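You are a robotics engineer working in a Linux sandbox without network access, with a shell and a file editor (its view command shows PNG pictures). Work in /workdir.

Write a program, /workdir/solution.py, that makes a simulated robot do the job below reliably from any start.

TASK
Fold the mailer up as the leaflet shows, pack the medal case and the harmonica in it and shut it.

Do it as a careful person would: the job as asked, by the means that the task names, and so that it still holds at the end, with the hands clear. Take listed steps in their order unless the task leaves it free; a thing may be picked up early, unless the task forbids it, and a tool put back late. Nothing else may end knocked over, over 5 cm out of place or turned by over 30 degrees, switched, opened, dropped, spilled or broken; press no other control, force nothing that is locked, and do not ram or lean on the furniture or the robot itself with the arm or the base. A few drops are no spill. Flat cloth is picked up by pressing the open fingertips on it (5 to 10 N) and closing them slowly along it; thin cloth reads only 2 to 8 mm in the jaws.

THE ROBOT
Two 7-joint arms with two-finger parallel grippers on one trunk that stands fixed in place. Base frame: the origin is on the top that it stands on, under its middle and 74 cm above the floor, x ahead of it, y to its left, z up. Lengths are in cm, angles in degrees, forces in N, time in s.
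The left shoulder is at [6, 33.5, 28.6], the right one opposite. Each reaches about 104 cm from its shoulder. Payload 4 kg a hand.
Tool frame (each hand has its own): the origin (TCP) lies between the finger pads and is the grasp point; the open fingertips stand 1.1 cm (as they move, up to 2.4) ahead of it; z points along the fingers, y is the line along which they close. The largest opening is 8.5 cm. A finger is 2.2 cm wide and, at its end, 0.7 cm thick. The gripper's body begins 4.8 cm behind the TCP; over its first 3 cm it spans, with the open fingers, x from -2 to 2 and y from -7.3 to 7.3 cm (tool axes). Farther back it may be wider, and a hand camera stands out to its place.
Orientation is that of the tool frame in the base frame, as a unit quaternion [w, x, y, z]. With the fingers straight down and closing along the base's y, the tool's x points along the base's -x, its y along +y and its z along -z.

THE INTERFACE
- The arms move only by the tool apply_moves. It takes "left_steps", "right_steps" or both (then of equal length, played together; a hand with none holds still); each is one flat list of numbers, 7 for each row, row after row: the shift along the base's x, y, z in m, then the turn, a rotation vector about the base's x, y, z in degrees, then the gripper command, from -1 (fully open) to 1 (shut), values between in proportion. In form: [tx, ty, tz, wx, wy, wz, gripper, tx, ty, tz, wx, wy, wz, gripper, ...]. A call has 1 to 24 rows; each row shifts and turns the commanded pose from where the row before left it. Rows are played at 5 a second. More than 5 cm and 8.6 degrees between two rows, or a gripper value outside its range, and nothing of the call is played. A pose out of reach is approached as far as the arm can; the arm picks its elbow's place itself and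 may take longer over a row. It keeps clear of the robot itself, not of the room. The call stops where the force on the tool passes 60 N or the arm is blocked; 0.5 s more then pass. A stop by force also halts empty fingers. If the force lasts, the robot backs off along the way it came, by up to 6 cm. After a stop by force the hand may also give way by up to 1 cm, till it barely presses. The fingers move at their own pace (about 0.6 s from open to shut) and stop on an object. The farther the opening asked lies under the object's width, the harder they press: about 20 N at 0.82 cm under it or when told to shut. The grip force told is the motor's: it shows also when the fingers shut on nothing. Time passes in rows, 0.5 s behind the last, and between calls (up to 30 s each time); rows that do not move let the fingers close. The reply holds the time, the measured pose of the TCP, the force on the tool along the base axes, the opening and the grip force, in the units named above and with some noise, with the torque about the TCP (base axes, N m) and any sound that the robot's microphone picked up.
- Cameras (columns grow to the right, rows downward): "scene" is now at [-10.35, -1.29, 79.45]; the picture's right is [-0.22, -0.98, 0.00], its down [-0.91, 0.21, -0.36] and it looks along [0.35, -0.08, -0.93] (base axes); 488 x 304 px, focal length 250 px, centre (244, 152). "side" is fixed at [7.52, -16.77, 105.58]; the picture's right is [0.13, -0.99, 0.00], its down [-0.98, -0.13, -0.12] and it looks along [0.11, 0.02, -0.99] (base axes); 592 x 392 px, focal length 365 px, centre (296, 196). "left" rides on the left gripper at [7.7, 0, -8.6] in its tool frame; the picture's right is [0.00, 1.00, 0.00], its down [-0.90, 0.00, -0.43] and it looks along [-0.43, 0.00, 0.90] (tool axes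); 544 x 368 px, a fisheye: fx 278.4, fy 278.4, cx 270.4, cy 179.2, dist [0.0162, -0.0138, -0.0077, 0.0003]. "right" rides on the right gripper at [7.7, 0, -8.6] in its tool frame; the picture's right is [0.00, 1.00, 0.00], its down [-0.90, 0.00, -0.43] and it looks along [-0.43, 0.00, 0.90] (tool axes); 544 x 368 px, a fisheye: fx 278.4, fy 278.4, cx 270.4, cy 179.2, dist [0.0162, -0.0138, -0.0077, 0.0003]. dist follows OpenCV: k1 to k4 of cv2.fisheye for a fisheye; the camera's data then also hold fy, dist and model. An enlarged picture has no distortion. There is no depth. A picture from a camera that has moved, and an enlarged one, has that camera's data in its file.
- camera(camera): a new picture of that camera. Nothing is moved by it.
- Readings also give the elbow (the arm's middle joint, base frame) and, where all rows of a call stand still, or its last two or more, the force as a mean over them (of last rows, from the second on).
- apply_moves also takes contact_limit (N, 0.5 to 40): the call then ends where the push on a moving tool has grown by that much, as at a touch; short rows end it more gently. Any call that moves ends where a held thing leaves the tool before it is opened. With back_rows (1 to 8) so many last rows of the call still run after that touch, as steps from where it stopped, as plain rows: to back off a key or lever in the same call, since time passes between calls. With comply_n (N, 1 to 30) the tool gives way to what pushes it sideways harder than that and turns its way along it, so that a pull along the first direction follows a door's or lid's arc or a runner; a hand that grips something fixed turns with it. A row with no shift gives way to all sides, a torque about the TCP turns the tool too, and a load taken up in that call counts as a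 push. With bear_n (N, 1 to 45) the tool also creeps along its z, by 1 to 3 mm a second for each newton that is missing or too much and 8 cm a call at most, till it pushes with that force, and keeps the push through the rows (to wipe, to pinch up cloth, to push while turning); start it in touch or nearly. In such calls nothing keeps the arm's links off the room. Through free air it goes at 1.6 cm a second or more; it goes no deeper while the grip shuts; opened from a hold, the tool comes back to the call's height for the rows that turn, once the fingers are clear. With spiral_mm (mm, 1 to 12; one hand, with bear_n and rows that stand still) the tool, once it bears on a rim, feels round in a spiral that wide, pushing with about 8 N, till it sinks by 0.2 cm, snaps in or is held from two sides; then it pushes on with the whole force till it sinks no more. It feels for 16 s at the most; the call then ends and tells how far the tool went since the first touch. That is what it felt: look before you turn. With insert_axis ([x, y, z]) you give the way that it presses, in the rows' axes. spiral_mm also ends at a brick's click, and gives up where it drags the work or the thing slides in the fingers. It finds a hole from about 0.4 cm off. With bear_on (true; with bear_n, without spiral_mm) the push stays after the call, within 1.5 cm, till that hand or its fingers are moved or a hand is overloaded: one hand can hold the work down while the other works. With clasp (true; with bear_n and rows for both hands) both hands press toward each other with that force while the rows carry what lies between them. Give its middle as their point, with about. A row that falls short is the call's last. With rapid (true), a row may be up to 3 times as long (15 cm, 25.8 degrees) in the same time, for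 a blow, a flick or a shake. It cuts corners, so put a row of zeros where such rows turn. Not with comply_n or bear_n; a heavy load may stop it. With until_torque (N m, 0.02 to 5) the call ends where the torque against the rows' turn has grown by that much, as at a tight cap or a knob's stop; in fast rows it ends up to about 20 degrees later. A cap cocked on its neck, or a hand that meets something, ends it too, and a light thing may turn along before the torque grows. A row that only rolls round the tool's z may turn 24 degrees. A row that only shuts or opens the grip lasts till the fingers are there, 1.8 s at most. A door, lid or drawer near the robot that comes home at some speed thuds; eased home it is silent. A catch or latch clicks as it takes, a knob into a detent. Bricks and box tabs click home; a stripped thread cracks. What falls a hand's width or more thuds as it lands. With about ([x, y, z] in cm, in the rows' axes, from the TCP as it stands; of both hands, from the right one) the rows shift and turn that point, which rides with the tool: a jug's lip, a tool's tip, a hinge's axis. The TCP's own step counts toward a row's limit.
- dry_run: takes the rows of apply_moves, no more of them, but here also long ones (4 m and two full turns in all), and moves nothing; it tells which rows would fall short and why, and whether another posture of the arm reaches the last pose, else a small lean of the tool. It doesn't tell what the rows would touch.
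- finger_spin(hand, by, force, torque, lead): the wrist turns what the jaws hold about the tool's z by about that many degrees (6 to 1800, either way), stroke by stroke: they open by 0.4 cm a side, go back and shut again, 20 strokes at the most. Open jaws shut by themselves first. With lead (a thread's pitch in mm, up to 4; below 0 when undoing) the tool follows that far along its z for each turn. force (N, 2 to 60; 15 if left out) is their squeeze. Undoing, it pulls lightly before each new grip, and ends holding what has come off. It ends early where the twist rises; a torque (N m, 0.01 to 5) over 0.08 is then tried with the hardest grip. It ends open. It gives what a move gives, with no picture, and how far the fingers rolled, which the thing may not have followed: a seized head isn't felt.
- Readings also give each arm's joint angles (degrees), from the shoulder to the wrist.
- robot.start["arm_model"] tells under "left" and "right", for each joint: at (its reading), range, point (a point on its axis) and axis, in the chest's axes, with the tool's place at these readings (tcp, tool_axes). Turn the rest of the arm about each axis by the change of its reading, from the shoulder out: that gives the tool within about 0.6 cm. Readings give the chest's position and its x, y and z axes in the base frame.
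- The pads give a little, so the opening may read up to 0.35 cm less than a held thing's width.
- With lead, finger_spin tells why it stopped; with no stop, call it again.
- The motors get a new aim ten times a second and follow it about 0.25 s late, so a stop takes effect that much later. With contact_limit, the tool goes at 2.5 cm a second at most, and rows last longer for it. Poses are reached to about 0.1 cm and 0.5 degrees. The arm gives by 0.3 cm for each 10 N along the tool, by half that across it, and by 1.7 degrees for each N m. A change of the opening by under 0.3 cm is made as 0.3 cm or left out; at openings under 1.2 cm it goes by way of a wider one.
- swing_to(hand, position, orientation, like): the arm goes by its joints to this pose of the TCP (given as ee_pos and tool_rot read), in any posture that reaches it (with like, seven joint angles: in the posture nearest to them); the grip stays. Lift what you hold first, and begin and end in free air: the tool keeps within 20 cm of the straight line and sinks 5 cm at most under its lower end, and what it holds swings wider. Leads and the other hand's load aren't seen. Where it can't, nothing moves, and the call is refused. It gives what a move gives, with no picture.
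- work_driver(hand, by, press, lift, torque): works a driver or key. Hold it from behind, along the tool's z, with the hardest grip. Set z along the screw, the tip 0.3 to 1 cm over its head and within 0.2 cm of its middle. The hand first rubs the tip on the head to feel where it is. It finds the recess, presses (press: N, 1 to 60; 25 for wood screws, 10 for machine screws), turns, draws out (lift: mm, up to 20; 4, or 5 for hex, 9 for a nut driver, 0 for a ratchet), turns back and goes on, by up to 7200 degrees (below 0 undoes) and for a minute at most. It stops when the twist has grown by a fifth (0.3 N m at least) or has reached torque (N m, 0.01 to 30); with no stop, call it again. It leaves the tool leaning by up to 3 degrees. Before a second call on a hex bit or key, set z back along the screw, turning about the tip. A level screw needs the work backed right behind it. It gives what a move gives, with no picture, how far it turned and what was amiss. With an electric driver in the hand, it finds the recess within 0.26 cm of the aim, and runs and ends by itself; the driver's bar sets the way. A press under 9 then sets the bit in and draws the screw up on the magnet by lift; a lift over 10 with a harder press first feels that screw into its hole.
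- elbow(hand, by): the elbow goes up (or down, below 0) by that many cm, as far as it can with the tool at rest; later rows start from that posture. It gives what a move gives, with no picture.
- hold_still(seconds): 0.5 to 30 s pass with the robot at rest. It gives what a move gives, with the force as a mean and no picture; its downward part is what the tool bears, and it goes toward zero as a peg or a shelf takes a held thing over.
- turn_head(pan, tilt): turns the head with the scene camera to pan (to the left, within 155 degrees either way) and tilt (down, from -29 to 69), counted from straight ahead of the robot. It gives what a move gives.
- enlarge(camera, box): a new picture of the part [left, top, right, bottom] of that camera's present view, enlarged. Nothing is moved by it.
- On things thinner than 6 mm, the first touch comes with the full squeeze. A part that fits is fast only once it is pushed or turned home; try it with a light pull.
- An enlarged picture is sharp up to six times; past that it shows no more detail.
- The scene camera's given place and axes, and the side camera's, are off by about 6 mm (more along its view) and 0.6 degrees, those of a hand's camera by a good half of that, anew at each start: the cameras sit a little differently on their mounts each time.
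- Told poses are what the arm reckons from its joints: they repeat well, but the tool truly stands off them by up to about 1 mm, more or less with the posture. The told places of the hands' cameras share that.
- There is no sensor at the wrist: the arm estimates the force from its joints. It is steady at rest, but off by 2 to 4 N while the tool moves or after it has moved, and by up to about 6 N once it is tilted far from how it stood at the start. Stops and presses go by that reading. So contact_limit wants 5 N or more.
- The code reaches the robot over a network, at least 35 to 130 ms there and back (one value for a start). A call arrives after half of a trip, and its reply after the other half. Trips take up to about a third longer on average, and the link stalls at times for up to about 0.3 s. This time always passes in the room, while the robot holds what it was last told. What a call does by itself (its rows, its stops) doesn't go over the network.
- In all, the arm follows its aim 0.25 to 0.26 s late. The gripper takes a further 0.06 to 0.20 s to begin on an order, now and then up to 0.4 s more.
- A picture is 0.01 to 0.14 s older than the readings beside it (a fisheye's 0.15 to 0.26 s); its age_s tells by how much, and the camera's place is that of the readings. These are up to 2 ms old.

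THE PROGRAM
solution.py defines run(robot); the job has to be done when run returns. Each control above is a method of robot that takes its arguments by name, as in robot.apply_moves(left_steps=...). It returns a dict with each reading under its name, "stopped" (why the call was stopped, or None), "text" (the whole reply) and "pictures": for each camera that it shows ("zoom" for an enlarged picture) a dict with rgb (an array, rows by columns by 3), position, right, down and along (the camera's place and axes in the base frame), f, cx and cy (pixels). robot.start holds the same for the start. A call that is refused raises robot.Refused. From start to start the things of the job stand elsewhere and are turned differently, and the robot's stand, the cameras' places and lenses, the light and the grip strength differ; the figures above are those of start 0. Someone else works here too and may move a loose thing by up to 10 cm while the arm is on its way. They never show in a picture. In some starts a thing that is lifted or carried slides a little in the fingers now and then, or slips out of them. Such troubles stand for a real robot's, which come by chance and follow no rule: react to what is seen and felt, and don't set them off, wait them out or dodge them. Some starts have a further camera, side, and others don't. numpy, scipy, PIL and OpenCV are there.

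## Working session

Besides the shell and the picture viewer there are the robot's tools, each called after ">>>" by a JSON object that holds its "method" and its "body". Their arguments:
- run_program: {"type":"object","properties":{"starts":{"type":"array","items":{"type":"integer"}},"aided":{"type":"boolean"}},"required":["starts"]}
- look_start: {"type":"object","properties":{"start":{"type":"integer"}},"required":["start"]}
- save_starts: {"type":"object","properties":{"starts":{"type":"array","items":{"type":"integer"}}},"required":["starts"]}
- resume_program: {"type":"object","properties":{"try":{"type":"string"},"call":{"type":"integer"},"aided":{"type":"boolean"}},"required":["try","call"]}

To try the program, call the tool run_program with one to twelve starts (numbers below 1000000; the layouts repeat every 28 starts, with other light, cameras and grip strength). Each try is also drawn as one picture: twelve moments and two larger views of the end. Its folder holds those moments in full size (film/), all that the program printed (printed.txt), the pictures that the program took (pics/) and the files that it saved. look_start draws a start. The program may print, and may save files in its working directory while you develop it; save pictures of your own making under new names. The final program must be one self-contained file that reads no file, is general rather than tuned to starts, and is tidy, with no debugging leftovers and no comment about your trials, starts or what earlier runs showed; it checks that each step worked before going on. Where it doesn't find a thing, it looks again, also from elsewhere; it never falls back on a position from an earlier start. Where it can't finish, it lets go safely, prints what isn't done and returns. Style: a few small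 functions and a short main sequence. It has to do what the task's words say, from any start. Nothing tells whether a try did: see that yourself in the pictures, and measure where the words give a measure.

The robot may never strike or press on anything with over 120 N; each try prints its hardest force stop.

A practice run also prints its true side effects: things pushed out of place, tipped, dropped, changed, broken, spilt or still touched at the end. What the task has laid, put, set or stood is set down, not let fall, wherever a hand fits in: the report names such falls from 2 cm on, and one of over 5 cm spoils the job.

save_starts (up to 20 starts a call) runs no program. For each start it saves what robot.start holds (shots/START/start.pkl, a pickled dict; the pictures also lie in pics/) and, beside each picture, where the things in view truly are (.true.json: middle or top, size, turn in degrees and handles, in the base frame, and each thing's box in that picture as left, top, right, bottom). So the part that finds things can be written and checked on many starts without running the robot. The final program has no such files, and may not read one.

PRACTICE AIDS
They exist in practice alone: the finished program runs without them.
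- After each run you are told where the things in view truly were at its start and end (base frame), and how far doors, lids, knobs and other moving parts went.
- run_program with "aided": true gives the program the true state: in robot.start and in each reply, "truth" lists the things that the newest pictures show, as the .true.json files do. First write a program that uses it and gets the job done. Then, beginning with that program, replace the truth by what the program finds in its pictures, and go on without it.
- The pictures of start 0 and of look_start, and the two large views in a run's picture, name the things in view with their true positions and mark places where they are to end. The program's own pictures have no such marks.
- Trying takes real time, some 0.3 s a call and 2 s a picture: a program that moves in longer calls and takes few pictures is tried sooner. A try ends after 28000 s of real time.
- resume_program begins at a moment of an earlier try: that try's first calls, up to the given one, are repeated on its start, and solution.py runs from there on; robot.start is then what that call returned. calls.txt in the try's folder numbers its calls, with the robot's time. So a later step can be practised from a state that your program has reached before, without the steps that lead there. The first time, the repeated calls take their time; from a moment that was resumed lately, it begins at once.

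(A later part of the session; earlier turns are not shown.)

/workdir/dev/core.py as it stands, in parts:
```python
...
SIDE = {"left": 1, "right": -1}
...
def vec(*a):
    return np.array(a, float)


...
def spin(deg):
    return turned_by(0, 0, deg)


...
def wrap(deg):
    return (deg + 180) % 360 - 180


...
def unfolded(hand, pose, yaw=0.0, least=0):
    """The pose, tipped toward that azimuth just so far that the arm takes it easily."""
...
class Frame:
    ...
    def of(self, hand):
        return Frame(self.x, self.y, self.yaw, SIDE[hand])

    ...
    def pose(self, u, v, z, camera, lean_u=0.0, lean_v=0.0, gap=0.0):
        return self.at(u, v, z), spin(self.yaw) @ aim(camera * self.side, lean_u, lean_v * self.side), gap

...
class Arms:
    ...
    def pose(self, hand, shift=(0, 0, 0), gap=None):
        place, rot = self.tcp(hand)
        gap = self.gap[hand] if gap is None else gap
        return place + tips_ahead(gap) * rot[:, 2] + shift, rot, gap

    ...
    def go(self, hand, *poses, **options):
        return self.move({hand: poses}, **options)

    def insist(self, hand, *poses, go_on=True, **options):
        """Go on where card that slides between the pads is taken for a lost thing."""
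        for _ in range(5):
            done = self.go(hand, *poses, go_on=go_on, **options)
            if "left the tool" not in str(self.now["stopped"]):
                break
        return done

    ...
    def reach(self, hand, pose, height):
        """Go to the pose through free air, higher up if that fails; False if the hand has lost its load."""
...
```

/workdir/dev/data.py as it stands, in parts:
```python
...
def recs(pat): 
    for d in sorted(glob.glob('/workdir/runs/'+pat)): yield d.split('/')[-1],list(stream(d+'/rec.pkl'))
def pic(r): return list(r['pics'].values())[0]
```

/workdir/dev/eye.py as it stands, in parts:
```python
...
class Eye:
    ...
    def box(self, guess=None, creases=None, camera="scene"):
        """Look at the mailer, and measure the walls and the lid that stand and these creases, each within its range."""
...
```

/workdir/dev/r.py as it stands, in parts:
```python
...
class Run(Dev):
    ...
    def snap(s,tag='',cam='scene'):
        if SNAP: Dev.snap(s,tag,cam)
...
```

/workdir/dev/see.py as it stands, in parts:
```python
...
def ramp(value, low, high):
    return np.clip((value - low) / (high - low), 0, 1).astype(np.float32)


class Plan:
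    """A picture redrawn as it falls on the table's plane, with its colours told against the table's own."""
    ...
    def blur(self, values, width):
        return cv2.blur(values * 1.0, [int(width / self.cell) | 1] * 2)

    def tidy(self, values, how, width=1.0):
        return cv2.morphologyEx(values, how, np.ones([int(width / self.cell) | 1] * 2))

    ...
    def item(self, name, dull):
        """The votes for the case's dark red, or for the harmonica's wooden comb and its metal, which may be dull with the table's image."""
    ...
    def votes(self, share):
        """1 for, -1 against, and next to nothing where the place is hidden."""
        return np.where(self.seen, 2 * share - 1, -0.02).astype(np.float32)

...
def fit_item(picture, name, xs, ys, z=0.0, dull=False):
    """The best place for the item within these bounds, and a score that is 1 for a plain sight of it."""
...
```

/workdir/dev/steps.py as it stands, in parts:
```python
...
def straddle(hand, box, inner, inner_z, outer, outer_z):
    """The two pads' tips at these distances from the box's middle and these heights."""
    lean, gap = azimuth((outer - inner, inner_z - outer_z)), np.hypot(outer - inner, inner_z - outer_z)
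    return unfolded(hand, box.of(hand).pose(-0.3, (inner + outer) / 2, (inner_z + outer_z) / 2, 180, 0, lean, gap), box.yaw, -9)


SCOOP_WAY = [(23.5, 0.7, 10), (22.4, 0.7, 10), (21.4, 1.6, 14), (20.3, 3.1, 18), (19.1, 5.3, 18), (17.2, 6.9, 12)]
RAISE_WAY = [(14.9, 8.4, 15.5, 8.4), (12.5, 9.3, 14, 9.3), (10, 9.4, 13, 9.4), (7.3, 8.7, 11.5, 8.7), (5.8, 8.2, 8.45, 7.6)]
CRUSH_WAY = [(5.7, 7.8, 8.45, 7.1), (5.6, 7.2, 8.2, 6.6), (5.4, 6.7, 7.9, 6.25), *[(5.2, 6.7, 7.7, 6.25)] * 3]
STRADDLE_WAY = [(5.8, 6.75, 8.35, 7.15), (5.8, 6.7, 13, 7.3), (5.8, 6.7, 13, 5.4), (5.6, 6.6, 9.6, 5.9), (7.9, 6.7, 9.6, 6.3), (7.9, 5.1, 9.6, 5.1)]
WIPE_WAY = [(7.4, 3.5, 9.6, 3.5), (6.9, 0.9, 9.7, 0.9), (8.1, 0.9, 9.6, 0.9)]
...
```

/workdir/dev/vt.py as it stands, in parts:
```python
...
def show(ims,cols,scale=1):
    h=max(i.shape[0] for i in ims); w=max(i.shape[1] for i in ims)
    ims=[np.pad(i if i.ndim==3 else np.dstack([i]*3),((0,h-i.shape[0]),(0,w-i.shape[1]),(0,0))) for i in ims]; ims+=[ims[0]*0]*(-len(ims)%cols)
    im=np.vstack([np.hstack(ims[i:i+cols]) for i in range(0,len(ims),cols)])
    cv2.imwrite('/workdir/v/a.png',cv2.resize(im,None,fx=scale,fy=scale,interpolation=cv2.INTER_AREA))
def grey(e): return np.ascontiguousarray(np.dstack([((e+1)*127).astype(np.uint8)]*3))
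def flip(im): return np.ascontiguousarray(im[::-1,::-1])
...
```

```bash
cd /workdir && grep -n "" runs/112_start70/log.txt | sed -n '1,200p' | cut -c1-220 | head -90
```

```text
1:#4 t18 clear_arms box=(2.1,-15.8,5.0,0) meda=(16.5,14.1,1.0,-167.0,0) harm=(19.5,-53.4,1.0,141.0,0)
2:#19 t47 FIND meda (16.4,14.7,14) err(-0.10,0.58,1.0) z1.0 tilt0
3:#19 t47 FIND harm (20.0,-53.0,139) err(0.47,0.38,-2.0) z1.0 tilt0
4:room 37.5 stands 738
5:#35 t70 SEES right True meda (17.0,14.6,13) err(0.51,0.52,0.0) z1.0 tilt0
6:#51 t96 SEES right True meda (5.7,-55.8,60) err(0.12,0.81,0.0) z1.0 tilt0
7:#56 t101 packing_grip meda=(5.6,-56.6,1.0,-120.0,0)
8:#58 t101 packing_grip 
9:CAL err(0.14,0.14,0.1) {'scene': [0.33, -0.01, 1.1, -0.31], 'left': [-0.1, -0.06, -0.26, -0.01], 'right': [0.29, 0.5, -0.2, 0.17]}
10:#92 t162 EYE drag_to x1 (2.2,-15.7,5.1) err(0.11,0.14,0.1)
11:#104 t197 EYE drag_to x1 (1.2,-6.6,9.3) err(0.15,0.13,0.3)
12:#105 t197 drag_to LBE=1 LDW=1 RBE=1 RDW=1 box=(1.0,-6.7,9.0,0)
13:#117 t229 EYE stand_lid_up x1 (1.1,-6.5,9.1) err(0.22,0.07,0.1) tuck=12/17
14:#139 t300 EYE! stand_lid_up x1 (1.2,-6.5,8.6) err(0.27,0.22,-0.4) back=39/37
15:#144 t315 EYE drag_to x1 (1.1,-6.6,8.9) err(0.20,0.05,-0.1)
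16:#156 t347 EYE drag_to x2 (7.6,-7.5,2.3) err(0.15,0.16,0.3) back=37/34
17:#171 t380 EYE drag_to x1 (11.1,-7.3,6.1) err(0.20,0.11,0.1) back=38/32 lid=-4/2
18:#172 t380 drag_to BW=32 D=2 TF=18 box=(10.9,-7.4,6.0,0)
19:  ! RETRY the lid cannot be lifted
20:#189 t440 EYE stand_lid_up x1 (11.1,-7.3,5.9) err(0.24,0.07,-0.1) back=57/56
21:#194 t455 EYE drag_to x1 (11.1,-7.3,5.9) err(0.20,0.11,-0.1)
22:#206 t485 EYE drag_to x1 (18.8,-3.1,11.2) err(0.13,0.11,0.2)
23:#216 t512 EYE drag_to x1 (26.0,1.7,13.1) err(0.07,0.02,0.1) back=57/52 lid=-3/2
24:#217 t512 drag_to BW=52 LFE=1 LDW=-4 TF=19 box=(25.9,1.7,13.0,0)
25:#217 t512 stand_lid_up 
26:CAL err(0.16,0.09,-0.1) {'scene': [0.17, -0.1, 1.4, -0.44], 'left': [-0.08, -0.08, -0.18, -0.14], 'right': [0.29, 0.49, -0.12, 0.35]}
27:#263 t624 EYE bring_by_front_wall x1 (26.2,1.6,12.6) err(0.05,0.24,-0.4) front=90/90
28:#270 t642 EYE! bring_by_front_wall x1 (22.9,3.1,14.8) err(0.29,0.07,-0.2) back=58/53 lid=-2/2 front=45/46
29:#271 t642 bring_by_front_wall BW=53 FW=46 LFE=0 box=(22.6,3.0,15.0,0)
30:#272 t642 EYE! hold_down x1 (22.9,3.1,14.8) err(0.26,0.11,-0.2) back=58/53 lid=-2/2
31:#287 t700 EYE raise_walls x1 (23.0,3.2,14.3) err(0.11,0.06,-0.7) back=56/53 front=87/87
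32:#300 t751 EYE raise_walls x1 (23.0,3.1,14.4) err(0.21,0.02,-0.6) back=88/87
33:#305 t765 raise_walls BW=87 FW=87 LBE=-11 LFE=-11 D=4 RBE=-11 RFE=-11 RIW=1 RWT=-1 TF=18 box=(22.8,3.1,15.0,0)
34:#325 t828 EYE build_side x1 (23.0,3.2,14.5) err(0.18,0.06,-0.5) lid=-3/1 right back ear=97/95
35:#338 t872 EYE build_side x1 (23.0,3.2,14.9) err(0.11,0.09,-0.1) lid=-3/1 right front ear=97/94
36:#351 t910 EYE build_side x1 (22.9,3.4,14.7) err(0.13,0.12,-0.3) lid=-3/1 right inner=26/26
37:#378 t=961 r[24.9, -5.5, 1.1] F[-1, 0, 15] g0.9 j64,31,2,134,38,10,95 sw0 e16,-14,65 heard: click, click
38:#387 t978 build_side BW=88 FW=88 LWT=1 D=1 RBE=90 RFE=90 RIW=97 ROW=90 RWT=82 box=(22.8,3.2,15.0,0)
39:#403 t1016 EYE! hold_wall x1 (21.5,-2.7,-14.7) err(0.20,0.21,0.3)
40:#404 t1016 hold_wall RWT=83 box=(21.3,-2.9,-15.0,0) rF[0,-4,32]g0.9
41:#406 t1021 EYE! build_side x1 (21.5,-2.6,-14.6) err(0.24,0.15,0.4)
42:#418 t1067 EYE! build_side x1 (21.6,-2.5,-13.9) err(0.28,0.18,0.1) left back ear=96/91
43:#419 t1067 EYE! build_side x1 (21.6,-2.5,-14.1) err(0.28,0.18,-0.1)
44:#431 t1111 EYE build_side x1 (21.6,-2.5,-14.2) err(0.18,0.18,-0.2) left front ear=100/96
45:#432 t1111 EYE! build_side x1 (21.6,-2.5,-14.2) err(0.18,0.21,-0.2)
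46:#444 t1150 EYE! build_side x1 (21.5,-2.7,-14.5) err(0.21,0.19,0.5) left inner=24/22
47:#445 t1150 EYE! build_side x1 (21.5,-2.7,-14.5) err(0.21,0.19,0.5)
48:#463 t=1186 l[23.3, 5.6, 6.7] F[-1, -1, 8] g2.1 j50,22,-19,133,36,25,94 sw8 e17,21,68 stopped in row 3 (left hand): the force on the tool passed its limit at 68 N (the readings are from after the stop); the
49:#464 t=1188 l[23.3, 5.5, 6.7] F[0, 0, 10] g2.5 j50,23,-19,132,37,25,93 sw9 e17,21,68 stopped in row 6 (left hand): the force on the tool passed its limit at 70 N (the readings are from after the stop); the
50:#465 t=1190 l[23.3, 5.4, 6.7] F[-2, -1, 9] g2.1 j49,23,-20,132,38,25,93 sw9 e17,21,68 stopped in row 6 (left hand): the force on the tool passed its limit at 73 N (the readings are from after the stop); the
51:#466 t=1191 l[23.3, 5.5, 6.7] F[-1, 0, 7] g1.1 j49,23,-21,132,38,26,92 sw9 e17,21,68 stopped in row 6 (left hand): the force on the tool passed its limit at 72 N (the readings are from after the stop); the
52:#467 t=1193 l[23.3, 5.4, 6.7] F[1, 0, 3] g0.0 j47,23,-22,133,38,25,93 sw10 e17,22,67 stopped in row 6 (left hand): the force on the tool passed its limit at 72 N (the readings are from after the stop); the
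53:#468 t=1194 l[23.3, 5.4, 6.7] F[-2, 3, 9] g0.0 j48,22,-21,134,40,24,91 sw9 e17,22,68 stopped in row 6 (left hand): the force on the tool passed its limit at 69 N (the readings are from after the stop); the
54:#469 t=1196 l[23.2, 5.3, 6.7] F[-1, 1, 10] g0.0 j48,22,-22,134,41,23,90 sw9 e17,22,68 stopped in row 6 (left hand): the force on the tool passed its limit at 74 N (the readings are from after the stop); the
55:#470 t=1198 l[23.1, 5.2, 6.7] F[-2, 1, 8] g0.0 j48,22,-22,134,42,23,89 sw10 e17,22,68 stopped in row 6 (left hand): the force on the tool passed its limit at 67 N (the readings are from after the stop); the
56:#471 t=1200 l[22.9, 5.2, 6.7] F[-2, 1, 12] g0.0 j48,22,-22,135,43,22,88 sw10 e17,22,68 stopped in row 6 (left hand): the force on the tool passed its limit at 68 N (the readings are from after the stop); the
57:#472 t=1201 l[22.8, 5.2, 6.6] F[-1, 1, 13] g1.8 j46,22,-23,135,43,22,88 sw10 e17,22,68 stopped in row 6 (left hand): the force on the tool passed its limit at 67 N (the readings are from after the stop); the
58:  ! RETRY the left side's tabs do not click home
59:#477 t=1213 l[23.7, 6.2, 6.6] F[-1, 0, 9] g0.2 j44,23,-25,133,43,27,88 sw11 e18,22,67 stopped in row 10 (left hand): the force on the tool passed its limit at 68 N (the readings are from after the stop); th
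60:#478 t=1215 l[23.7, 6.3, 6.7] F[0, 3, 7] g0.3 j44,23,-26,133,43,26,89 sw11 e18,22,67 stopped in row 6 (left hand): the force on the tool passed its limit at 70 N (the readings are from after the stop); the
61:#479 t=1217 l[23.7, 6.1, 6.7] F[-2, 2, 9] g0.0 j44,23,-26,134,44,26,87 sw11 e18,22,67 stopped in row 6 (left hand): the force on the tool passed its limit at 73 N (the readings are from after the stop); the
62:#480 t=1218 l[23.7, 6.0, 6.7] F[0, 1, 8] g0.0 j44,23,-26,134,45,26,86 sw11 e18,22,67 stopped in row 6 (left hand): the force on the tool passed its limit at 74 N (the readings are from after the stop); the
63:#481 t=1220 l[23.7, 6.0, 6.7] F[0, 1, 8] g0.0 j44,23,-26,134,45,26,86 sw12 e18,22,67 stopped in row 6 (left hand): the force on the tool passed its limit at 72 N (the readings are from after the stop); the
64:#482 t=1221 l[23.6, 5.9, 6.7] F[0, 1, 10] g0.0 j43,23,-27,133,45,26,86 sw12 e18,22,67 stopped in row 5 (left hand): the force on the tool passed its limit at 72 N (the readings are from after the stop); the
65:#483 t=1223 l[23.5, 5.9, 6.5] F[-1, 2, 11] g1.5 j43,24,-27,133,45,27,86 sw12 e19,22,67 stopped in row 6 (left hand): the force on the tool passed its limit at 66 N (the readings are from after the stop); the
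66:  ! RETRY the left side's tabs do not click home
67:#488 t=1236 l[23.6, 6.0, 6.7] F[-1, 0, 9] g0.1 j40,24,-30,133,46,27,86 sw13 e19,23,67 stopped in row 10 (left hand): the force on the tool passed its limit at 72 N (the readings are from after the stop); th
68:#489 t=1238 l[23.6, 5.9, 6.6] F[0, 2, 6] g0.9 j41,24,-30,134,47,26,85 sw13 e19,22,67 stopped in row 6 (left hand): the force on the tool passed its limit at 68 N (the readings are from after the stop); the
69:#490 t=1239 l[23.7, 5.9, 6.6] F[-2, 1, 7] g0.0 j41,24,-30,134,47,26,85 sw13 e19,23,67 stopped in row 6 (left hand): the force on the tool passed its limit at 66 N (the readings are from after the stop); the
70:#491 t=1241 l[23.6, 5.9, 6.7] F[-2, 0, 10] g0.0 j41,24,-29,134,48,26,84 sw13 e19,23,67 stopped in row 6 (left hand): the force on the tool passed its limit at 73 N (the readings are from after the stop); the
71:#492 t=1242 l[23.5, 5.8, 6.7] F[0, 2, 9] g0.0 j40,24,-30,134,48,26,84 sw13 e19,23,67 stopped in row 5 (left hand): the force on the tool passed its limit at 66 N (the readings are from after the stop); the
72:#493 t=1244 l[23.4, 5.7, 6.7] F[0, 1, 9] g0.0 j41,24,-30,134,48,26,83 sw13 e19,23,67 stopped in row 5 (left hand): the force on the tool passed its limit at 68 N (the readings are from after the stop); the
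73:#494 t=1246 l[23.4, 5.8, 6.3] F[-2, 4, 15] g2.0 j41,24,-30,134,49,26,82 sw13 e19,22,67 stopped in row 6 (left hand): the force on the tool passed its limit at 66 N (the readings are from after the stop); the
74:Trouble: the left side's tabs do not click home ['run', 'do_job', 'g', 'build_sides', 'g', 'build_side', 'tries']
```

```bash
cd /workdir && cat dev/data.py dev/pk.py /tmp/e.py dev/kin.py; cat runs/112_start76/log.txt | cut -c1-200 | head -50
```

```text
import pickle,glob
def stream(p):
    f=open(p,'rb')
    while 1:
        try: yield pickle.load(f)
        except EOFError: return
def recs(pat): 
    for d in sorted(glob.glob('/workdir/runs/'+pat)): yield d.split('/')[-1],list(stream(d+'/rec.pkl'))
def pic(r): return list(r['pics'].values())[0]
import sys; sys.argv=['']
__name__='x'
exec(open('/workdir/dev/sv.py').read())
import pickle,json
for name,R in list(recs('088*'))+list(recs('089*'))+list(recs('108*'))+list(recs('109*')):
    n=3
    if name[:3]>='089': R=[r for r in R if isinstance(r['tag'],list)] if name[:3]>'089' else R[1:]; n=5
    try: arms,eye=survey(R,n)
    except Trouble as e: print(name,e); continue
    b=frame_of(eye.mailer); turned=abs(b.yaw)>90; S=np.array(eye.stands).reshape(-1,4)
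    out=f"{int(name.split('start')[1])%28} room {arms.room} st{sorted(set(S[:,0].tolist()))} box({b.x:.0f},{b.y:.0f},{b.yaw:.0f})"
    for item in SIZE:
        t0=time.time(); p=eye.places[item]; out+=f"\n    {item[:4]} ({p.x:.0f},{p.y:.0f},{p.yaw:.0f})"
        ob={h:arms.obstacles(h) for h in SIDE}
        fit=grips(item,p,PACKING_GRIPS[item],ob)
        if fit and not in_the_way(p,turned): out+=f" stays {fit[0][0]} lean{fit[0][2]}"; continue
        try:
            arms.can_reach=lambda *a:True; (h,w,l),spot=parking_plan(arms,eye,item,turned,ob); eye.places[item]=spot; fit=grips(item,spot,PACKING_GRIPS[item],ob)
            out+=f" -> {h} way{w.yaw:.0f} lean{l} spot({spot.x:.0f},{spot.y:.0f},{spot.yaw:.0f}) then {fit[0][0]} {fit[0][2]} n{len(fit)} {time.time()-t0:.1f}s"
        except Trouble as e: out+=' FAIL '+str(len(grips(item,p,ANY_GRIP,ob)))
    print(out)
exec(open('/workdir/dev/vt.py').read())
import glob,json
class A: can_reach=lambda *a:True
aside_b={h:[*hand_balls(aside(h)),*chain(hand_balls(aside(h))[0,:3],(10,40*SIDE[h],70),5),*chain((10,40*SIDE[h],70),shoulder(h),6)] for h in SIDE}
for s in range(28):
    T={}
    for f in glob.glob(f'/workdir/shots/{s}/pics/*.true.json'):
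        d=json.load(open(f)); d=d if isinstance(d,list) else d.get('things',d)
        for t in d: T[t['name']]=t
    rev=s in(2,3,9,11,13,14); x=38 if rev else -19 if s in(0,) else -12
    ob={h:np.array(trunk_balls()+aside_b[OTHER[h]]+[b for z in range(2,27,3) for b in chain((x,-70,z),(x,50,z),1,41)]) for h in SIDE}
    out=f'{s}'
    for it in SIZE:
        if it not in T: out+=f' | {it[:4]} unseen'; continue
        p=Frame(*T[it]['centre'][:2],T[it]['yaw']); g=grips(it,p,ANY_GRIP,ob,.7); f=grips(it,p,PACKING_GRIPS[it],ob)
        out+=f" | {it[:4]} ({p.x:.0f},{p.y:.0f},{p.yaw:.0f}) "+(f"fit {f[0][0]} {f[0][2]} r{room_for(f[0][0],grip_pose(it,*f[0][1:]),ob[f[0][0]]):.1f}" if f and not in_the_way(p,not rev) else f"n{len(g)} "+(f"{g[0][0]} sk{wrap(2*(g[0][1].yaw-p.yaw))/2:.0f} l{g[0][2]} r{room_for(g[0][0],grip_pose(it,*g[0][1:]),ob[g[0][0]]):.1f}" if g else 'NONE'))
    print(out)
"""offline kinematics: fk, ik at a given elbow swivel, path tracking"""
import pickle
from scipy.optimize import least_squares
AM=pickle.load(open('/workdir/shots/19/start.pkl','rb'))['arm_model']
def fk(h,q):
    m=AM[h]; R=np.eye(3); t=np.zeros(3); P=[]
    for a,p,q0,x in zip(m['axis'],m['point'],m['at'],q):
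        a=vec(*a)/np.linalg.norm(a); p=vec(*p); P.append(R@p+t+[0,0,28.6])
        r=Rotation.from_rotvec(a*(x-q0),degrees=True).as_matrix(); t=t+R@(p-r@p); R=R@r
    return R@vec(*m['tcp'])+t+[0,0,28.6],R@np.array(m['tool_axes']).T,P
def swivel(h,P):
    e=P[5]-shoulder(h); e/=np.linalg.norm(e); up=UP-e*e[2]; up/=np.linalg.norm(up); d=P[3]-shoulder(h)
    return SIDE[h]*np.degrees(np.arctan2(d@np.cross(up,e),d@up))
def ik(h,pose,q0,sw=None):
    tcp=pose[0]-tips_ahead(pose[2])*pose[1][:,2]
    def res(q):
        p,R,P=fk(h,q); return np.r_[p-tcp,Rotation.from_matrix(R@pose[1].T).as_rotvec()*30,(q-q0)*.002,0 if sw is None else (swivel(h,P)-sw)*.1]
    r=least_squares(res,np.array(q0,float)); return r.x,round(swivel(h,fk(h,r.x)[2]))
def track(h,poses,q,sw=None,n=6):
    out=[]; p=fk(h,q); last=(p[0]+tips_ahead(0)*p[1][:,2],p[1],0)
    for b in poses:
        for k in range(1,n+1): q,s=ik(h,between(last,b,k/n),q,sw)
        last=b; out.append((q,s))
    return out
def show(h,poses,q,sw=None):
    for q,s in track(h,poses,q,sw): print(np.round(q).astype(int).tolist(),'sw',s,'elbow',np.round(fk(h,q)[2][3]).tolist())
    return q
HOME=np.array([-11,16,0,138,0,26,102.])
#4 t16 clear_arms box=(20.8,5.3,-151.0,0) meda=(5.0,-18.7,1.0,-76.0,0) harm=(19.0,31.7,1.0,33.0,0)
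#20 t45 FIND meda (5.7,-18.3,104) err(0.72,0.36,0.0) z1.0 tilt0
#20 t45 FIND harm (20.7,32.2,32) err(1.66,0.46,-1.0) z1.0 tilt0
room 37.5 stands 369
#32 t66 SEES right True meda (5.1,-18.9,105) err(0.11,-0.23,1.0) z1.0 tilt0
#34 t68 SEES right True meda (5.1,-18.9,106) err(0.11,-0.21,1.5) z1.0 tilt0
#49 t92 SEES left True meda (5.1,-19.0,103) err(0.11,-0.27,-1.0) z1.0 tilt0
#63 t114 SEES left True meda (28.3,-42.0,97) err(0.27,-0.20,-1.0) z1.0 tilt0
  ! RETRY the medal case is not put aside
#70 t126 packing_grip box=(21.1,5.7,-150.0,0) meda=(28.0,-41.8,1.0,-82.0,0)
#77 t135 SEES left False harm (20.7,32.2,32) err(1.66,0.46,-1.0) z1.0 tilt0
#79 t136 SEES left False harm (20.7,32.2,32) err(1.66,0.46,-1.0) z1.0 tilt0
#97 t172 FIND harm (20.6,32.1,32) err(1.60,0.40,-1.0) z1.0 tilt0
#104 t182 SEES left False harm (20.6,32.1,32) err(1.60,0.40,-1.0) z1.0 tilt0
#106 t184 SEES left False harm (20.6,32.1,32) err(1.60,0.40,-1.0) z1.0 tilt0
#123 t219 FIND harm (20.6,32.1,32) err(1.60,0.40,-1.0) z1.0 tilt0
  ! RETRY the harmonica is not put aside
#130 t229 SEES left False harm (20.6,32.1,32) err(1.60,0.40,-1.0) z1.0 tilt0
#132 t230 SEES left False harm (20.6,32.1,32) err(1.60,0.40,-1.0) z1.0 tilt0
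#149 t265 FIND harm (20.6,32.1,32) err(1.60,0.40,-1.0) z1.0 tilt0
  ! RETRY the harmonica is not put aside
#156 t275 SEES left False harm (20.6,32.1,32) err(1.60,0.40,-1.0) z1.0 tilt0
#158 t277 SEES left False harm (20.6,32.1,32) err(1.60,0.40,-1.0) z1.0 tilt0
#176 t312 FIND harm (20.6,32.1,32) err(1.60,0.40,-1.0) z1.0 tilt0
  ! RETRY the harmonica is not put aside
#183 t322 SEES left False harm (20.6,32.1,32) err(1.60,0.40,-1.0) z1.0 tilt0
#185 t323 SEES left False harm (20.6,32.1,32) err(1.60,0.40,-1.0) z1.0 tilt0
#202 t358 FIND harm (20.6,32.1,32) err(1.60,0.40,-0.5) z1.0 tilt0
  ! RETRY the harmonica is not put aside
#209 t367 SEES left False harm (20.6,32.1,32) err(1.60,0.40,-0.5) z1.0 tilt0
#211 t369 SEES left False harm (20.6,32.1,32) err(1.60,0.40,-0.5) z1.0 tilt0
#229 t404 FIND harm (20.3,31.9,32) err(1.29,0.21,-1.0) z1.0 tilt0
Trouble: the harmonica is not put aside ['run', 'do_job', 'g', 'packing_grip', 'tries']
```

```bash
cd /workdir && cat > /tmp/a.py <<'E'
exec(open('/workdir/dev/vt.py').read())
R=dict(recs('112_start76'))['112_start76']
ims=[]
for r in R:
    if r['n'] in (77,) and isinstance(r['tag'],list):
        p=pic(r); ims.append(p['rgb'][...,::-1].copy())
        P=Plan(p,(4,36),(16,48),0.12)
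        for dull in (False,True):
            ims.append(flip(grey(P.item('harmonica',dull)[...,0])))
            f,m=fit_item(p,'harmonica',(4,36),(16,48),0,dull); print(f.__dict__,m)
        ims.append(flip(grey(np.clip(P.red*3,-1,1)))); ims.append(flip(grey(np.clip(P.blue*3,-1,1)))); ims.append(flip(grey(np.clip(P.light,-1,1))))
show(ims,3)
E
python /tmp/a.py
```

```text
{'x': 21.66, 'y': 33.6, 'yaw': 35.44, 'side': 1} -0.37254167
{'x': 22.0, 'y': 34.12, 'yaw': 76.0, 'side': 1} 0.10511941
```

View /workdir/v/a.png

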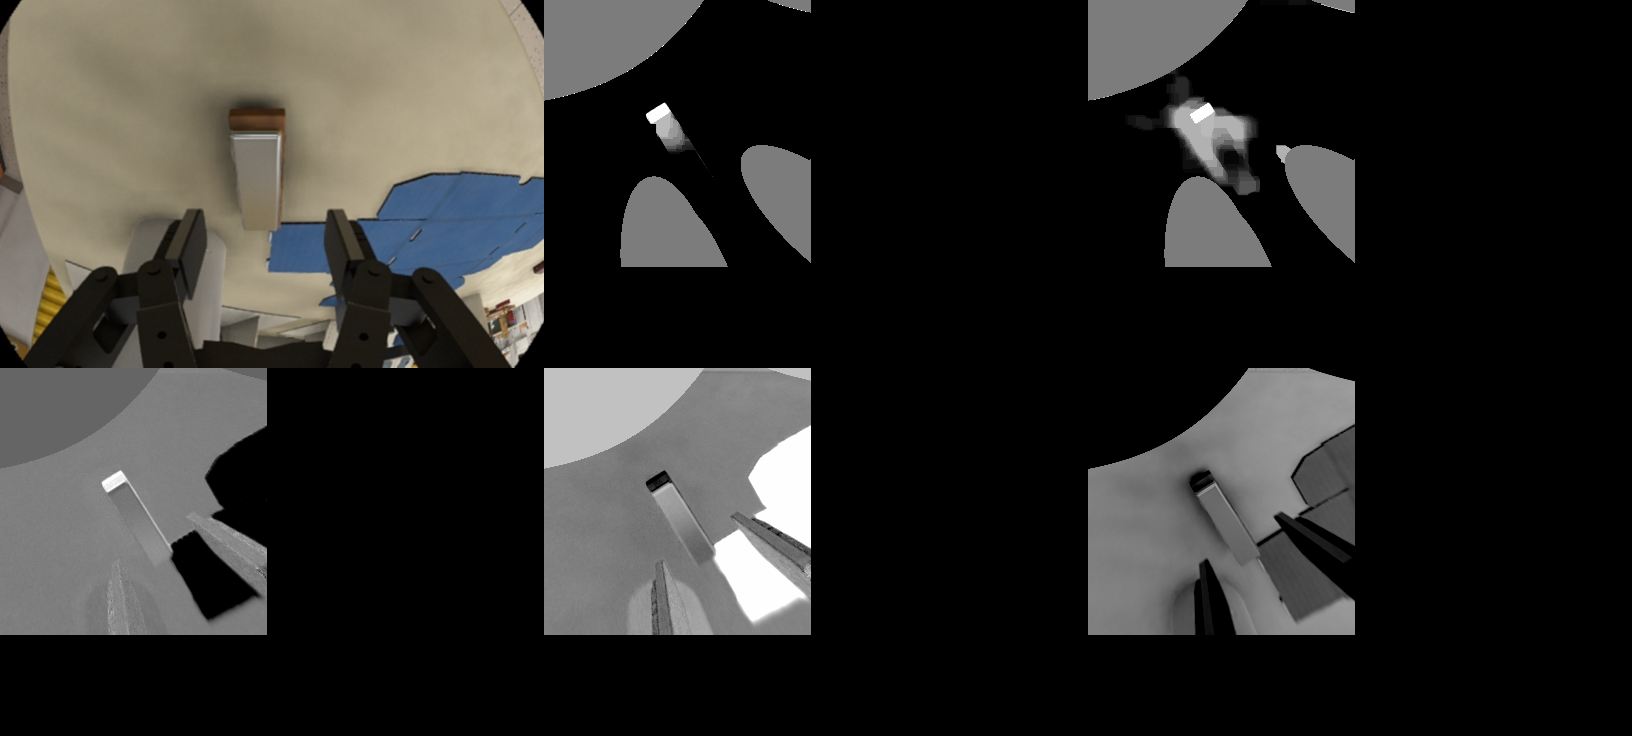

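```bash
cd /workdir && for d in runs/10[89]_* runs/11[012]_*; do echo -n "$(basename $d) "; grep -E "^CAL" $d/log.txt | sed 's/ {.*//' | tr '\n' ' '; grep -E "EYE.? build_side.*inner=" $d/log.txt | sed 's/.*err/err/; s/ lid=[-0-9/]*//' | tr '\n' ' '; grep -E " hold_wall [A-Za-z]*=" $d/log.txt | head -1 | sed 's/.*box=/box=/; s/ rF.*//' | tr '\n' ' '; echo; done; sed -n 440,466p runs/112_start70/calls.txt | cut -c1-150; ls runs/112_start70 runs/112_start70/film
```

```text
108_start0 
108_start13 CAL err(0.22,0.03,-0.5) 
108_start22 CAL err(0.12,-0.01,-0.4) 
108_start3 CAL err(0.14,0.02,-0.3) 
109_start0 
109_start13 CAL err(0.16,0.03,-0.4) 
109_start47 CAL err(-0.02,0.11,0.1) err(-0.07,0.12,0.7) right inner=23/23 err(0.02,0.06,0.3) left inner=22/23 box=(21.4,-2.9,-15.0,0) 
109_start9 CAL err(0.01,-0.11,-0.2) 
110_start47 
111_start47 
112_start56 CAL err(-0.05,0.12,0.1) err(-0.02,0.12,0.3) right inner=23/21 err(-0.03,0.09,-0.2) left inner=22/20 box=(21.5,-3.0,-15.0,1) 
112_start59 CAL err(0.04,0.07,0.3) CAL err(0.11,0.09,-0.8) err(0.08,0.08,-0.5) right inner=27/26 err(0.30,0.21,0.7) left inner=29/24 box=(21.4,-2.8,-15.0,0) 
112_start65 CAL err(0.06,-0.01,-0.2) CAL err(0.10,0.02,0.2) err(0.18,0.07,0.3) right inner=27/26 err(0.17,-0.06,0.7) left inner=25/24 box=(21.4,-2.9,-15.0,0) 
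112_start66 
112_start67 
112_start68 CAL err(0.05,0.00,0.2) err(-0.00,0.07,0.1) right inner=25/26 err(0.12,0.09,0.4) left inner=25/23 box=(21.5,-3.0,-15.0,0) 
112_start69 CAL err(0.11,-0.04,-0.4) CAL err(0.07,-0.01,0.2) err(0.08,-0.09,0.1) right inner=26/26 err(0.22,0.07,-0.1) left inner=27/25 box=(21.4,-2.8,-15.0,0) 
112_start70 CAL err(0.14,0.14,0.1) CAL err(0.16,0.09,-0.1) err(0.13,0.12,-0.3) right inner=26/26 err(0.21,0.19,0.5) left inner=24/22 box=(21.3,-2.9,-15.0,0) 
112_start75 CAL err(0.08,0.05,-0.2) err(0.02,0.04,-0.1) right inner=27/26 err(0.04,0.17,0.2) left inner=28/24 box=(21.5,-3.1,-15.0,0) 
112_start76 
112_start81 
112_start83 CAL err(0.07,0.05,-0.4) err(-0.01,0.09,0.1) right inner=24/23 err(0.06,0.21,0.4) left inner=26/22 box=(21.5,-3.0,-15.0,0) 
440 1141.4 s apply_moves
441 1145.0 s apply_moves
442 1145.9 s elbow
443 1150.0 s apply_moves
444 1150.2 s enlarge
445 1153.1 s enlarge
446 1160.3 s apply_moves
447 1161.2 s elbow
448 1164.5 s apply_moves
449 1170.0 s apply_moves
450 1171.0 s apply_moves
451 1171.8 s apply_moves
452 1173.3 s apply_moves
453 1174.2 s apply_moves
454 1175.0 s apply_moves
455 1175.8 s apply_moves
456 1176.6 s apply_moves
457 1178.0 s apply_moves
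458 1179.8 s apply_moves
459 1181.0 s apply_moves
460 1182.3 s apply_moves
461 1183.6 s apply_moves
462 1184.9 s apply_moves
463 1186.1 s apply_moves
464 1187.8 s apply_moves
465 1189.5 s apply_moves
466 1191.2 s apply_moves
runs/112_start70:
calls.txt
film
film.png
log.txt
paths.pkl
pics
printed.txt
rec.pkl
solution.py
state.pkl

runs/112_start70/film:
00_0s.png
01_46s.png
02_85s.png
03_127s.png
04_199s.png
05_324s.png
06_428s.png
07_579s.png
08_736s.png
09_902s.png
10_1019s.png
11_1255s.png
```

```bash
cd /workdir && cat > /tmp/b.py <<'E'
exec(open('/workdir/dev/vt.py').read())
import pickle,os
out=[]
for name,R in recs('*'):
    if int(name[:3])<85: continue
    for r in R:
        if not r.get('pics') or 'harmonica' not in r['T']: continue
        cam=list(r['pics'])[0]
        if cam not in SIDE: continue
        p=pic(r); t=r['T']['harmonica']
        if 'harmonica' in r['seen'] and np.linalg.norm(p['position'][:2]-t['centre'][:2])<22 and p['position'][2]<22 and isinstance(r['tag'],list) and 'sees' in r['tag']:
            out.append((name,r['n'],r['tag'],p,t))
pickle.dump(out,open('/tmp/hov.pkl','wb'))
for o in out: print(o[0],o[1],o[2][-3:],o[4]['centre'],o[4]['yaw'])
E
timeout 500 python /tmp/b.py | cut -c1-150 | awk 'NR%2==1' | head -50; du -sh runs
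```

```text
3.7G	runsTraceback (most recent call last):
  File "/tmp/b.py", line 4, in <module>
    for name,R in recs('*'):
                  ~~~~^^^^^
  File "/workdir/dev/data.py", line 8, in recs
    for d in sorted(glob.glob('/workdir/runs/'+pat)): yield d.split('/')[-1],list(stream(d+'/rec.pkl'))
                                                                             ~~~~^^^^^^^^^^^^^^^^^^^^^^
  File "/workdir/dev/data.py", line 3, in stream
    f=open(p,'rb')
FileNotFoundError: [Errno 2] No such file or directory: '/workdir/runs/003_start9/rec.pkl'
```

```bash
cd /workdir && sed -i "s/for name,R in recs('\*'):/for name,R in (x for pat in ('09*','10*','11*') for x in recs(pat)):/" /tmp/b.py && timeout 500 python /tmp/b.py | cut -c1-150 | head -70
```

```text
099_start19 353 ['pick_up', 'sees', 'sees'] [28.0, 41.8, 1.0] 156.0
099_start19 365 ['put_in', 'sees', 'sees'] [19.8, 0.5, 8.1] -90.0
107_start2 515 ['pick_up', 'sees', 'sees'] [16.7, -50.4, 1.0] -37.0
107_start2 542 ['pick_up', 'sees', 'sees'] [16.7, -50.4, 1.0] -37.0
107_start2 554 ['lower_into', 'sees', 'sees'] [20.0, -0.7, 8.2] 88.0
108_start13 48 ['pick_up', 'sees', 'sees'] [17.9, -37.8, 1.0] -71.0
108_start13 62 ['packing_grip', 'sees', 'sees'] [20.0, -50.0, 1.0] -121.0
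109_start0 52 ['pick_up', 'sees', 'sees'] [0.8, 17.5, 1.0] 19.0
109_start0 54 ['packing_grip', 'sees', 'sees'] [0.8, 17.5, 1.0] 19.0
109_start0 79 ['pick_up', 'sees', 'sees'] [0.8, 17.5, 1.0] 19.0
109_start0 81 ['packing_grip', 'sees', 'sees'] [0.8, 17.5, 1.0] 19.0
109_start0 108 ['pick_up', 'sees', 'sees'] [0.8, 17.5, 1.0] 19.0
109_start0 110 ['packing_grip', 'sees', 'sees'] [0.8, 17.5, 1.0] 19.0
109_start0 136 ['pick_up', 'sees', 'sees'] [0.8, 17.5, 1.0] 19.0
109_start0 138 ['packing_grip', 'sees', 'sees'] [0.8, 17.5, 1.0] 19.0
109_start0 164 ['pick_up', 'sees', 'sees'] [0.8, 17.5, 1.0] 19.0
109_start0 166 ['packing_grip', 'sees', 'sees'] [0.8, 17.5, 1.0] 19.0
109_start0 192 ['pick_up', 'sees', 'sees'] [0.8, 17.5, 1.0] 19.0
109_start0 194 ['packing_grip', 'sees', 'sees'] [0.8, 17.5, 1.0] 19.0
109_start13 47 ['pick_up', 'sees', 'sees'] [17.9, -37.8, 1.0] -71.0
109_start13 61 ['packing_grip', 'sees', 'sees'] [28.0, -46.0, 1.0] -119.0
109_start9 45 ['packing_grip', 'sees', 'sees'] [16.6, -34.7, 1.0] -72.0
109_start9 54 ['pick_up', 'sees', 'sees'] [16.6, -34.7, 1.0] -72.0
109_start9 60 ['packing_grip', 'sees', 'sees'] [16.5, -35.1, 1.0] -64.0
109_start9 83 ['pick_up', 'sees', 'sees'] [16.5, -35.1, 1.0] -64.0
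109_start9 97 ['packing_grip', 'sees', 'sees'] [24.0, 41.8, 1.0] -90.0
112_start56 57 ['pick_up', 'sees', 'sees'] [0.8, 17.5, 1.0] 19.0
112_start56 73 ['packing_grip', 'sees', 'sees'] [10.1, -49.7, 1.0] -120.0
112_start56 403 ['pick_up', 'sees', 'sees'] [10.1, -49.7, 1.0] -120.0
112_start56 415 ['lower_into', 'sees', 'sees'] [19.5, -0.3, 7.9] 90.0
112_start59 530 ['pick_up', 'sees', 'sees'] [25.2, -42.7, 1.0] -44.0
112_start59 542 ['lower_into', 'sees', 'sees'] [19.8, -0.4, 8.1] 89.0
112_start65 55 ['pick_up', 'sees', 'sees'] [16.6, -34.7, 1.0] -72.0
112_start65 71 ['packing_grip', 'sees', 'sees'] [12.2, 51.7, 1.0] -60.0
112_start65 528 ['pick_up', 'sees', 'sees'] [12.2, 51.7, 1.0] -60.0
112_start65 559 ['pick_up', 'sees', 'sees'] [12.2, 51.7, 1.0] -60.0
112_start65 571 ['lower_into', 'sees', 'sees'] [19.7, 0.0, 7.9] 90.0
112_start68 68 ['pick_up', 'sees', 'sees'] [8.6, 21.0, 1.0] 173.0
112_start68 84 ['packing_grip', 'sees', 'sees'] [6.9, -50.7, 1.0] 60.0
112_start68 405 ['pick_up', 'sees', 'sees'] [6.9, -50.7, 1.0] 60.0
112_start68 417 ['lower_into', 'sees', 'sees'] [19.8, -0.1, 8.0] -92.0
112_start69 54 ['pick_up', 'sees', 'sees'] [17.9, -37.8, 1.0] -71.0
112_start69 68 ['packing_grip', 'sees', 'sees'] [22.1, -50.0, 1.0] -120.0
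112_start69 608 ['pick_up', 'sees', 'sees'] [22.1, -50.0, 1.0] -120.0
112_start69 620 ['lower_into', 'sees', 'sees'] [19.5, -0.4, 8.0] 90.0
112_start70 51 ['packing_grip', 'sees', 'sees'] [19.5, -53.4, 1.0] 141.0
112_start75 402 ['pick_up', 'sees', 'sees'] [28.0, 41.8, 1.0] 156.0
112_start75 415 ['lower_into', 'sees', 'sees'] [19.7, 0.0, 8.2] -91.0
112_start76 77 ['pick_up', 'sees', 'sees'] [19.0, 31.7, 1.0] 33.0
112_start76 79 ['packing_grip', 'sees', 'sees'] [19.0, 31.7, 1.0] 33.0
112_start76 104 ['pick_up', 'sees', 'sees'] [19.0, 31.7, 1.0] 33.0
112_start76 106 ['packing_grip', 'sees', 'sees'] [19.0, 31.7, 1.0] 33.0
112_start76 130 ['pick_up', 'sees', 'sees'] [19.0, 31.7, 1.0] 33.0
112_start76 132 ['packing_grip', 'sees', 'sees'] [19.0, 31.7, 1.0] 33.0
112_start76 156 ['pick_up', 'sees', 'sees'] [19.0, 31.7, 1.0] 33.0
112_start76 158 ['packing_grip', 'sees', 'sees'] [19.0, 31.7, 1.0] 33.0
112_start76 183 ['pick_up', 'sees', 'sees'] [19.0, 31.7, 1.0] 33.0
112_start76 185 ['packing_grip', 'sees', 'sees'] [19.0, 31.7, 1.0] 33.0
112_start76 209 ['pick_up', 'sees', 'sees'] [19.0, 31.7, 1.0] 33.0
112_start76 211 ['packing_grip', 'sees', 'sees'] [19.0, 31.7, 1.0] 33.0
112_start83 454 ['pick_up', 'sees', 'sees'] [28.9, 53.2, 1.0] 93.0
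112_start83 466 ['lower_into', 'sees', 'sees'] [19.7, 0.4, 8.5] -91.0
```

```bash
cd /workdir && cat > /tmp/c.py <<'E'
exec(open('/workdir/dev/vt.py').read())
import pickle
H=pickle.load(open('/tmp/hov.pkl','rb'))
old=Plan.item
def item(self,name,dull):
    if dull<2: return old(self,name,dull)
    blueness=self.blue-self.red
    g=np.hypot(*np.gradient(self.blur(self.light,0.3),self.cell))
    lo,hi={2:(.25,.5),3:(.4,.8),4:(.15,.3)}[dull]
    near=self.blur((blueness>0.5)|~self.seen,1.0)>0
    share=self.tidy(ramp(g,lo,hi)*~near,cv2.MORPH_CLOSE,3.4)
    return self.votes(share)[...,None]
Plan.item=item
last=None; ims=[]
for name,n,tag,p,t in H:
    key=(name,tuple(t['centre']),tuple(np.round(p['position'])))
    if key==last: continue
    last=key
    x,y,z=t['centre']; z=z-.95 if z>3 else 0; reach=9 if z else 16
    s=f'{name} {n} {tag[-3]:12}'
    for dull in range(5):
        f,m=fit_item(p,'harmonica',x+vec(-reach,reach),y+vec(-reach,reach),z,dull)
        d=spin(-t['yaw'])@vec(f.x-x,f.y-y,0)
        s+=f" | {m:5.2f} {d[0]:5.1f} {d[1]:5.1f} {wrap(2*(f.yaw-t['yaw']))/2:4.0f}"
    print(s,flush=True)
E
nohup python /tmp/c.py > /tmp/c.out 2>&1 &
cat > dev/x.py <<'E'
RESUME=('112_start70',444); SNAP=True
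def do_job(arms,eye):
    hand='left'; box=eye.box(); arms.snap('start')
    scoop = [unfolded(hand, box.of(hand).pose(-0.3, v, z, 180, 0, lean), box.yaw, -9) for v, z, lean in SCOOP_WAY]
    arms.reach(hand, scoop[0], 5)
    arms.go(hand, *scoop[1:], step=1, go_on=True); arms.snap('scoop')
    for p in RAISE_WAY+CRUSH_WAY+STRADDLE_WAY+WIPE_WAY:
        if not arms.insist(hand, straddle(hand, box, *p), step=1 if p in RAISE_WAY else 0.5): break
        arms.snap(str(p))
    arms.snap('end')
E
dev/mk model see eye items steps lid main r x
```

```text
(no output)
```

>>> {"method": "resume_program", "body": {"try": "112_start70", "call": 444, "aided": true}}

```text
start 70: the program ran to its end; ended at 1192 s after 48 calls; force stops 0; side effects: kb box is still touched; kb box right side is still touched; kb box right inner is still touched; kb box left side is still touched; kb box left inner is still touched; kb box flap is still touched; picture: runs/113_start70/film.png
truly, at the start (base frame, cm): mailer middle [2.1, -15.8, 0.2], turned -85.0 degrees; medal case middle [16.5, 14.1, 1.0], turned -167.0 degrees; mailer inside top [2.5, -15.8, 0.3], turned -85.0 degrees; harmonica middle [19.5, -53.4, 1.0], turned 141.0 degrees; mailer leaflet middle [44.0, 6.0, 13.3], turned -82.0 degrees; mailer tuck flap middle [27.7, -13.5, 0.2], turned to -0.0 degrees (shut 90.0, open 0.0); mailer left lid wing middle [18.5, -3.8, 0.2], turned to 0.0 degrees (shut 90.0, open 0.0); mailer lid middle [19.4, -14.3, 0.2], turned to -0.0 degrees (shut 90.0, open 0.0); laptop drive middle [66.0, 6.0, 6.0], turned 0.0 degrees; mailer left back ear middle [9.7, -3.6, 0.2], turned to 0.0 degrees (shut 90.0, open 0.0); mailer right lid wing middle [20.4, -24.7, 0.2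], turned to 0.0 degrees (shut 90.0, open 0.0); laptop drive middle [66.0, 12.0, 6.0], turned 180.0 degrees; mailer back wall middle [10.8, -15.0, 0.2], turned to -0.0 degrees (shut 90.0, open 0.0); wiping dock middle [66.0, -18.0, 3.1], turned 90.0 degrees; stick holder middle [69.0, 11.0, 1.5], turned 90.0 degrees; dock leaflet middle [46.9, -40.0, 13.3], turned 90.0 degrees
truly, at the end (base frame, cm): mailer middle [21.3, -2.8, 0.2], turned -105.0 degrees; medal case middle [5.6, -56.6, 1.0], turned -120.0 degrees; mailer inside top [21.7, -2.9, 0.3], turned -105.0 degrees; harmonica middle [19.5, -53.4, 1.0], turned 141.0 degrees; mailer left inner wall middle [23.4, 5.2, 3.6], turned to 96.2 degrees (shut 90.0, open 0.0); mailer left outer wall middle [23.7, 6.3, 3.3], turned to 89.2 degrees (shut 90.0, open 0.0); mailer right front ear middle [16.1, -10.7, 3.1], turned to 89.5 degrees (shut 90.0, open 0.0); mailer right outer wall middle [19.0, -11.8, 3.3], turned to 89.6 degrees (shut 90.0, open 0.0); mailer right inner wall middle [19.1, -11.2, 3.4], turned to 92.8 degrees (shut 90.0, open 0.0); mailer left front ear middle [20.6, 6.7, 3.1], turned to 89.5 degrees (shut 90.0, open 0.0); mailer left wall top middle [23.6, 6.0, 6.5], turned to 75.1 degrees (shut 90.0, open 0.0); mailer left back ear middle [26.7, 5.1, 3.2], turned to 89.5 degrees (shut 90.0, open 0.0); mailer right wall top middle [19.1, -11.5, 6.5], turned to 87.7 degrees (shut 90.0, open 0.0); mailer right back ear middle [22.1, -12.3, 3.2], turned to 89.5 degrees (shut 90.0, open 0.0); mailer front wall middle [15.9, -1.4, 3.3], turned to 91.0 degrees (shut 90.0, open 0.0); mailer back wall middle [26.8, -4.2, 3.3], turned to 89.6 degrees (shut 90.0, open 0.0)
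truly, parts that move: mailer tuck flap turns from 90 (shut) to 0 (open) degrees: -0 at the start, -0 to 42.7 on the way, 15.9 at the end; mailer left lid wing turns from 90 (shut) to 0 (open) degrees: 0 at the start, -15.1 to 0.8 on the way, -3.5 at the end; mailer lid turns from 90 (shut) to 0 (open) degrees: -0 at the start, -0.3 to 14.5 on the way, 0.8 at the end; mailer left back ear turns from 90 (shut) to 0 (open) degrees: 0 at the start, -25.2 to 167.1 on the way, 89.5 at the end; mailer right lid wing turns from 90 (shut) to 0 (open) degrees: 0 at the start, 0 to 1.4 on the way, 0.8 at the end; mailer back wall turns from 90 (shut) to 0 (open) degrees: -0 at the start, -0.1 to 146.8 on the way, 89.6 at the end; mailer right inner wall turns from 90 (shut) to 0 (open) degrees: 0 at the start, 0 to 106.6 on the way, 92.8 at the end; mailer right wall top turns from 90 (shut) to 0 (open) degrees: 0 at the start, -2.2 to 97.7 on the way, 87.7 at the end
```

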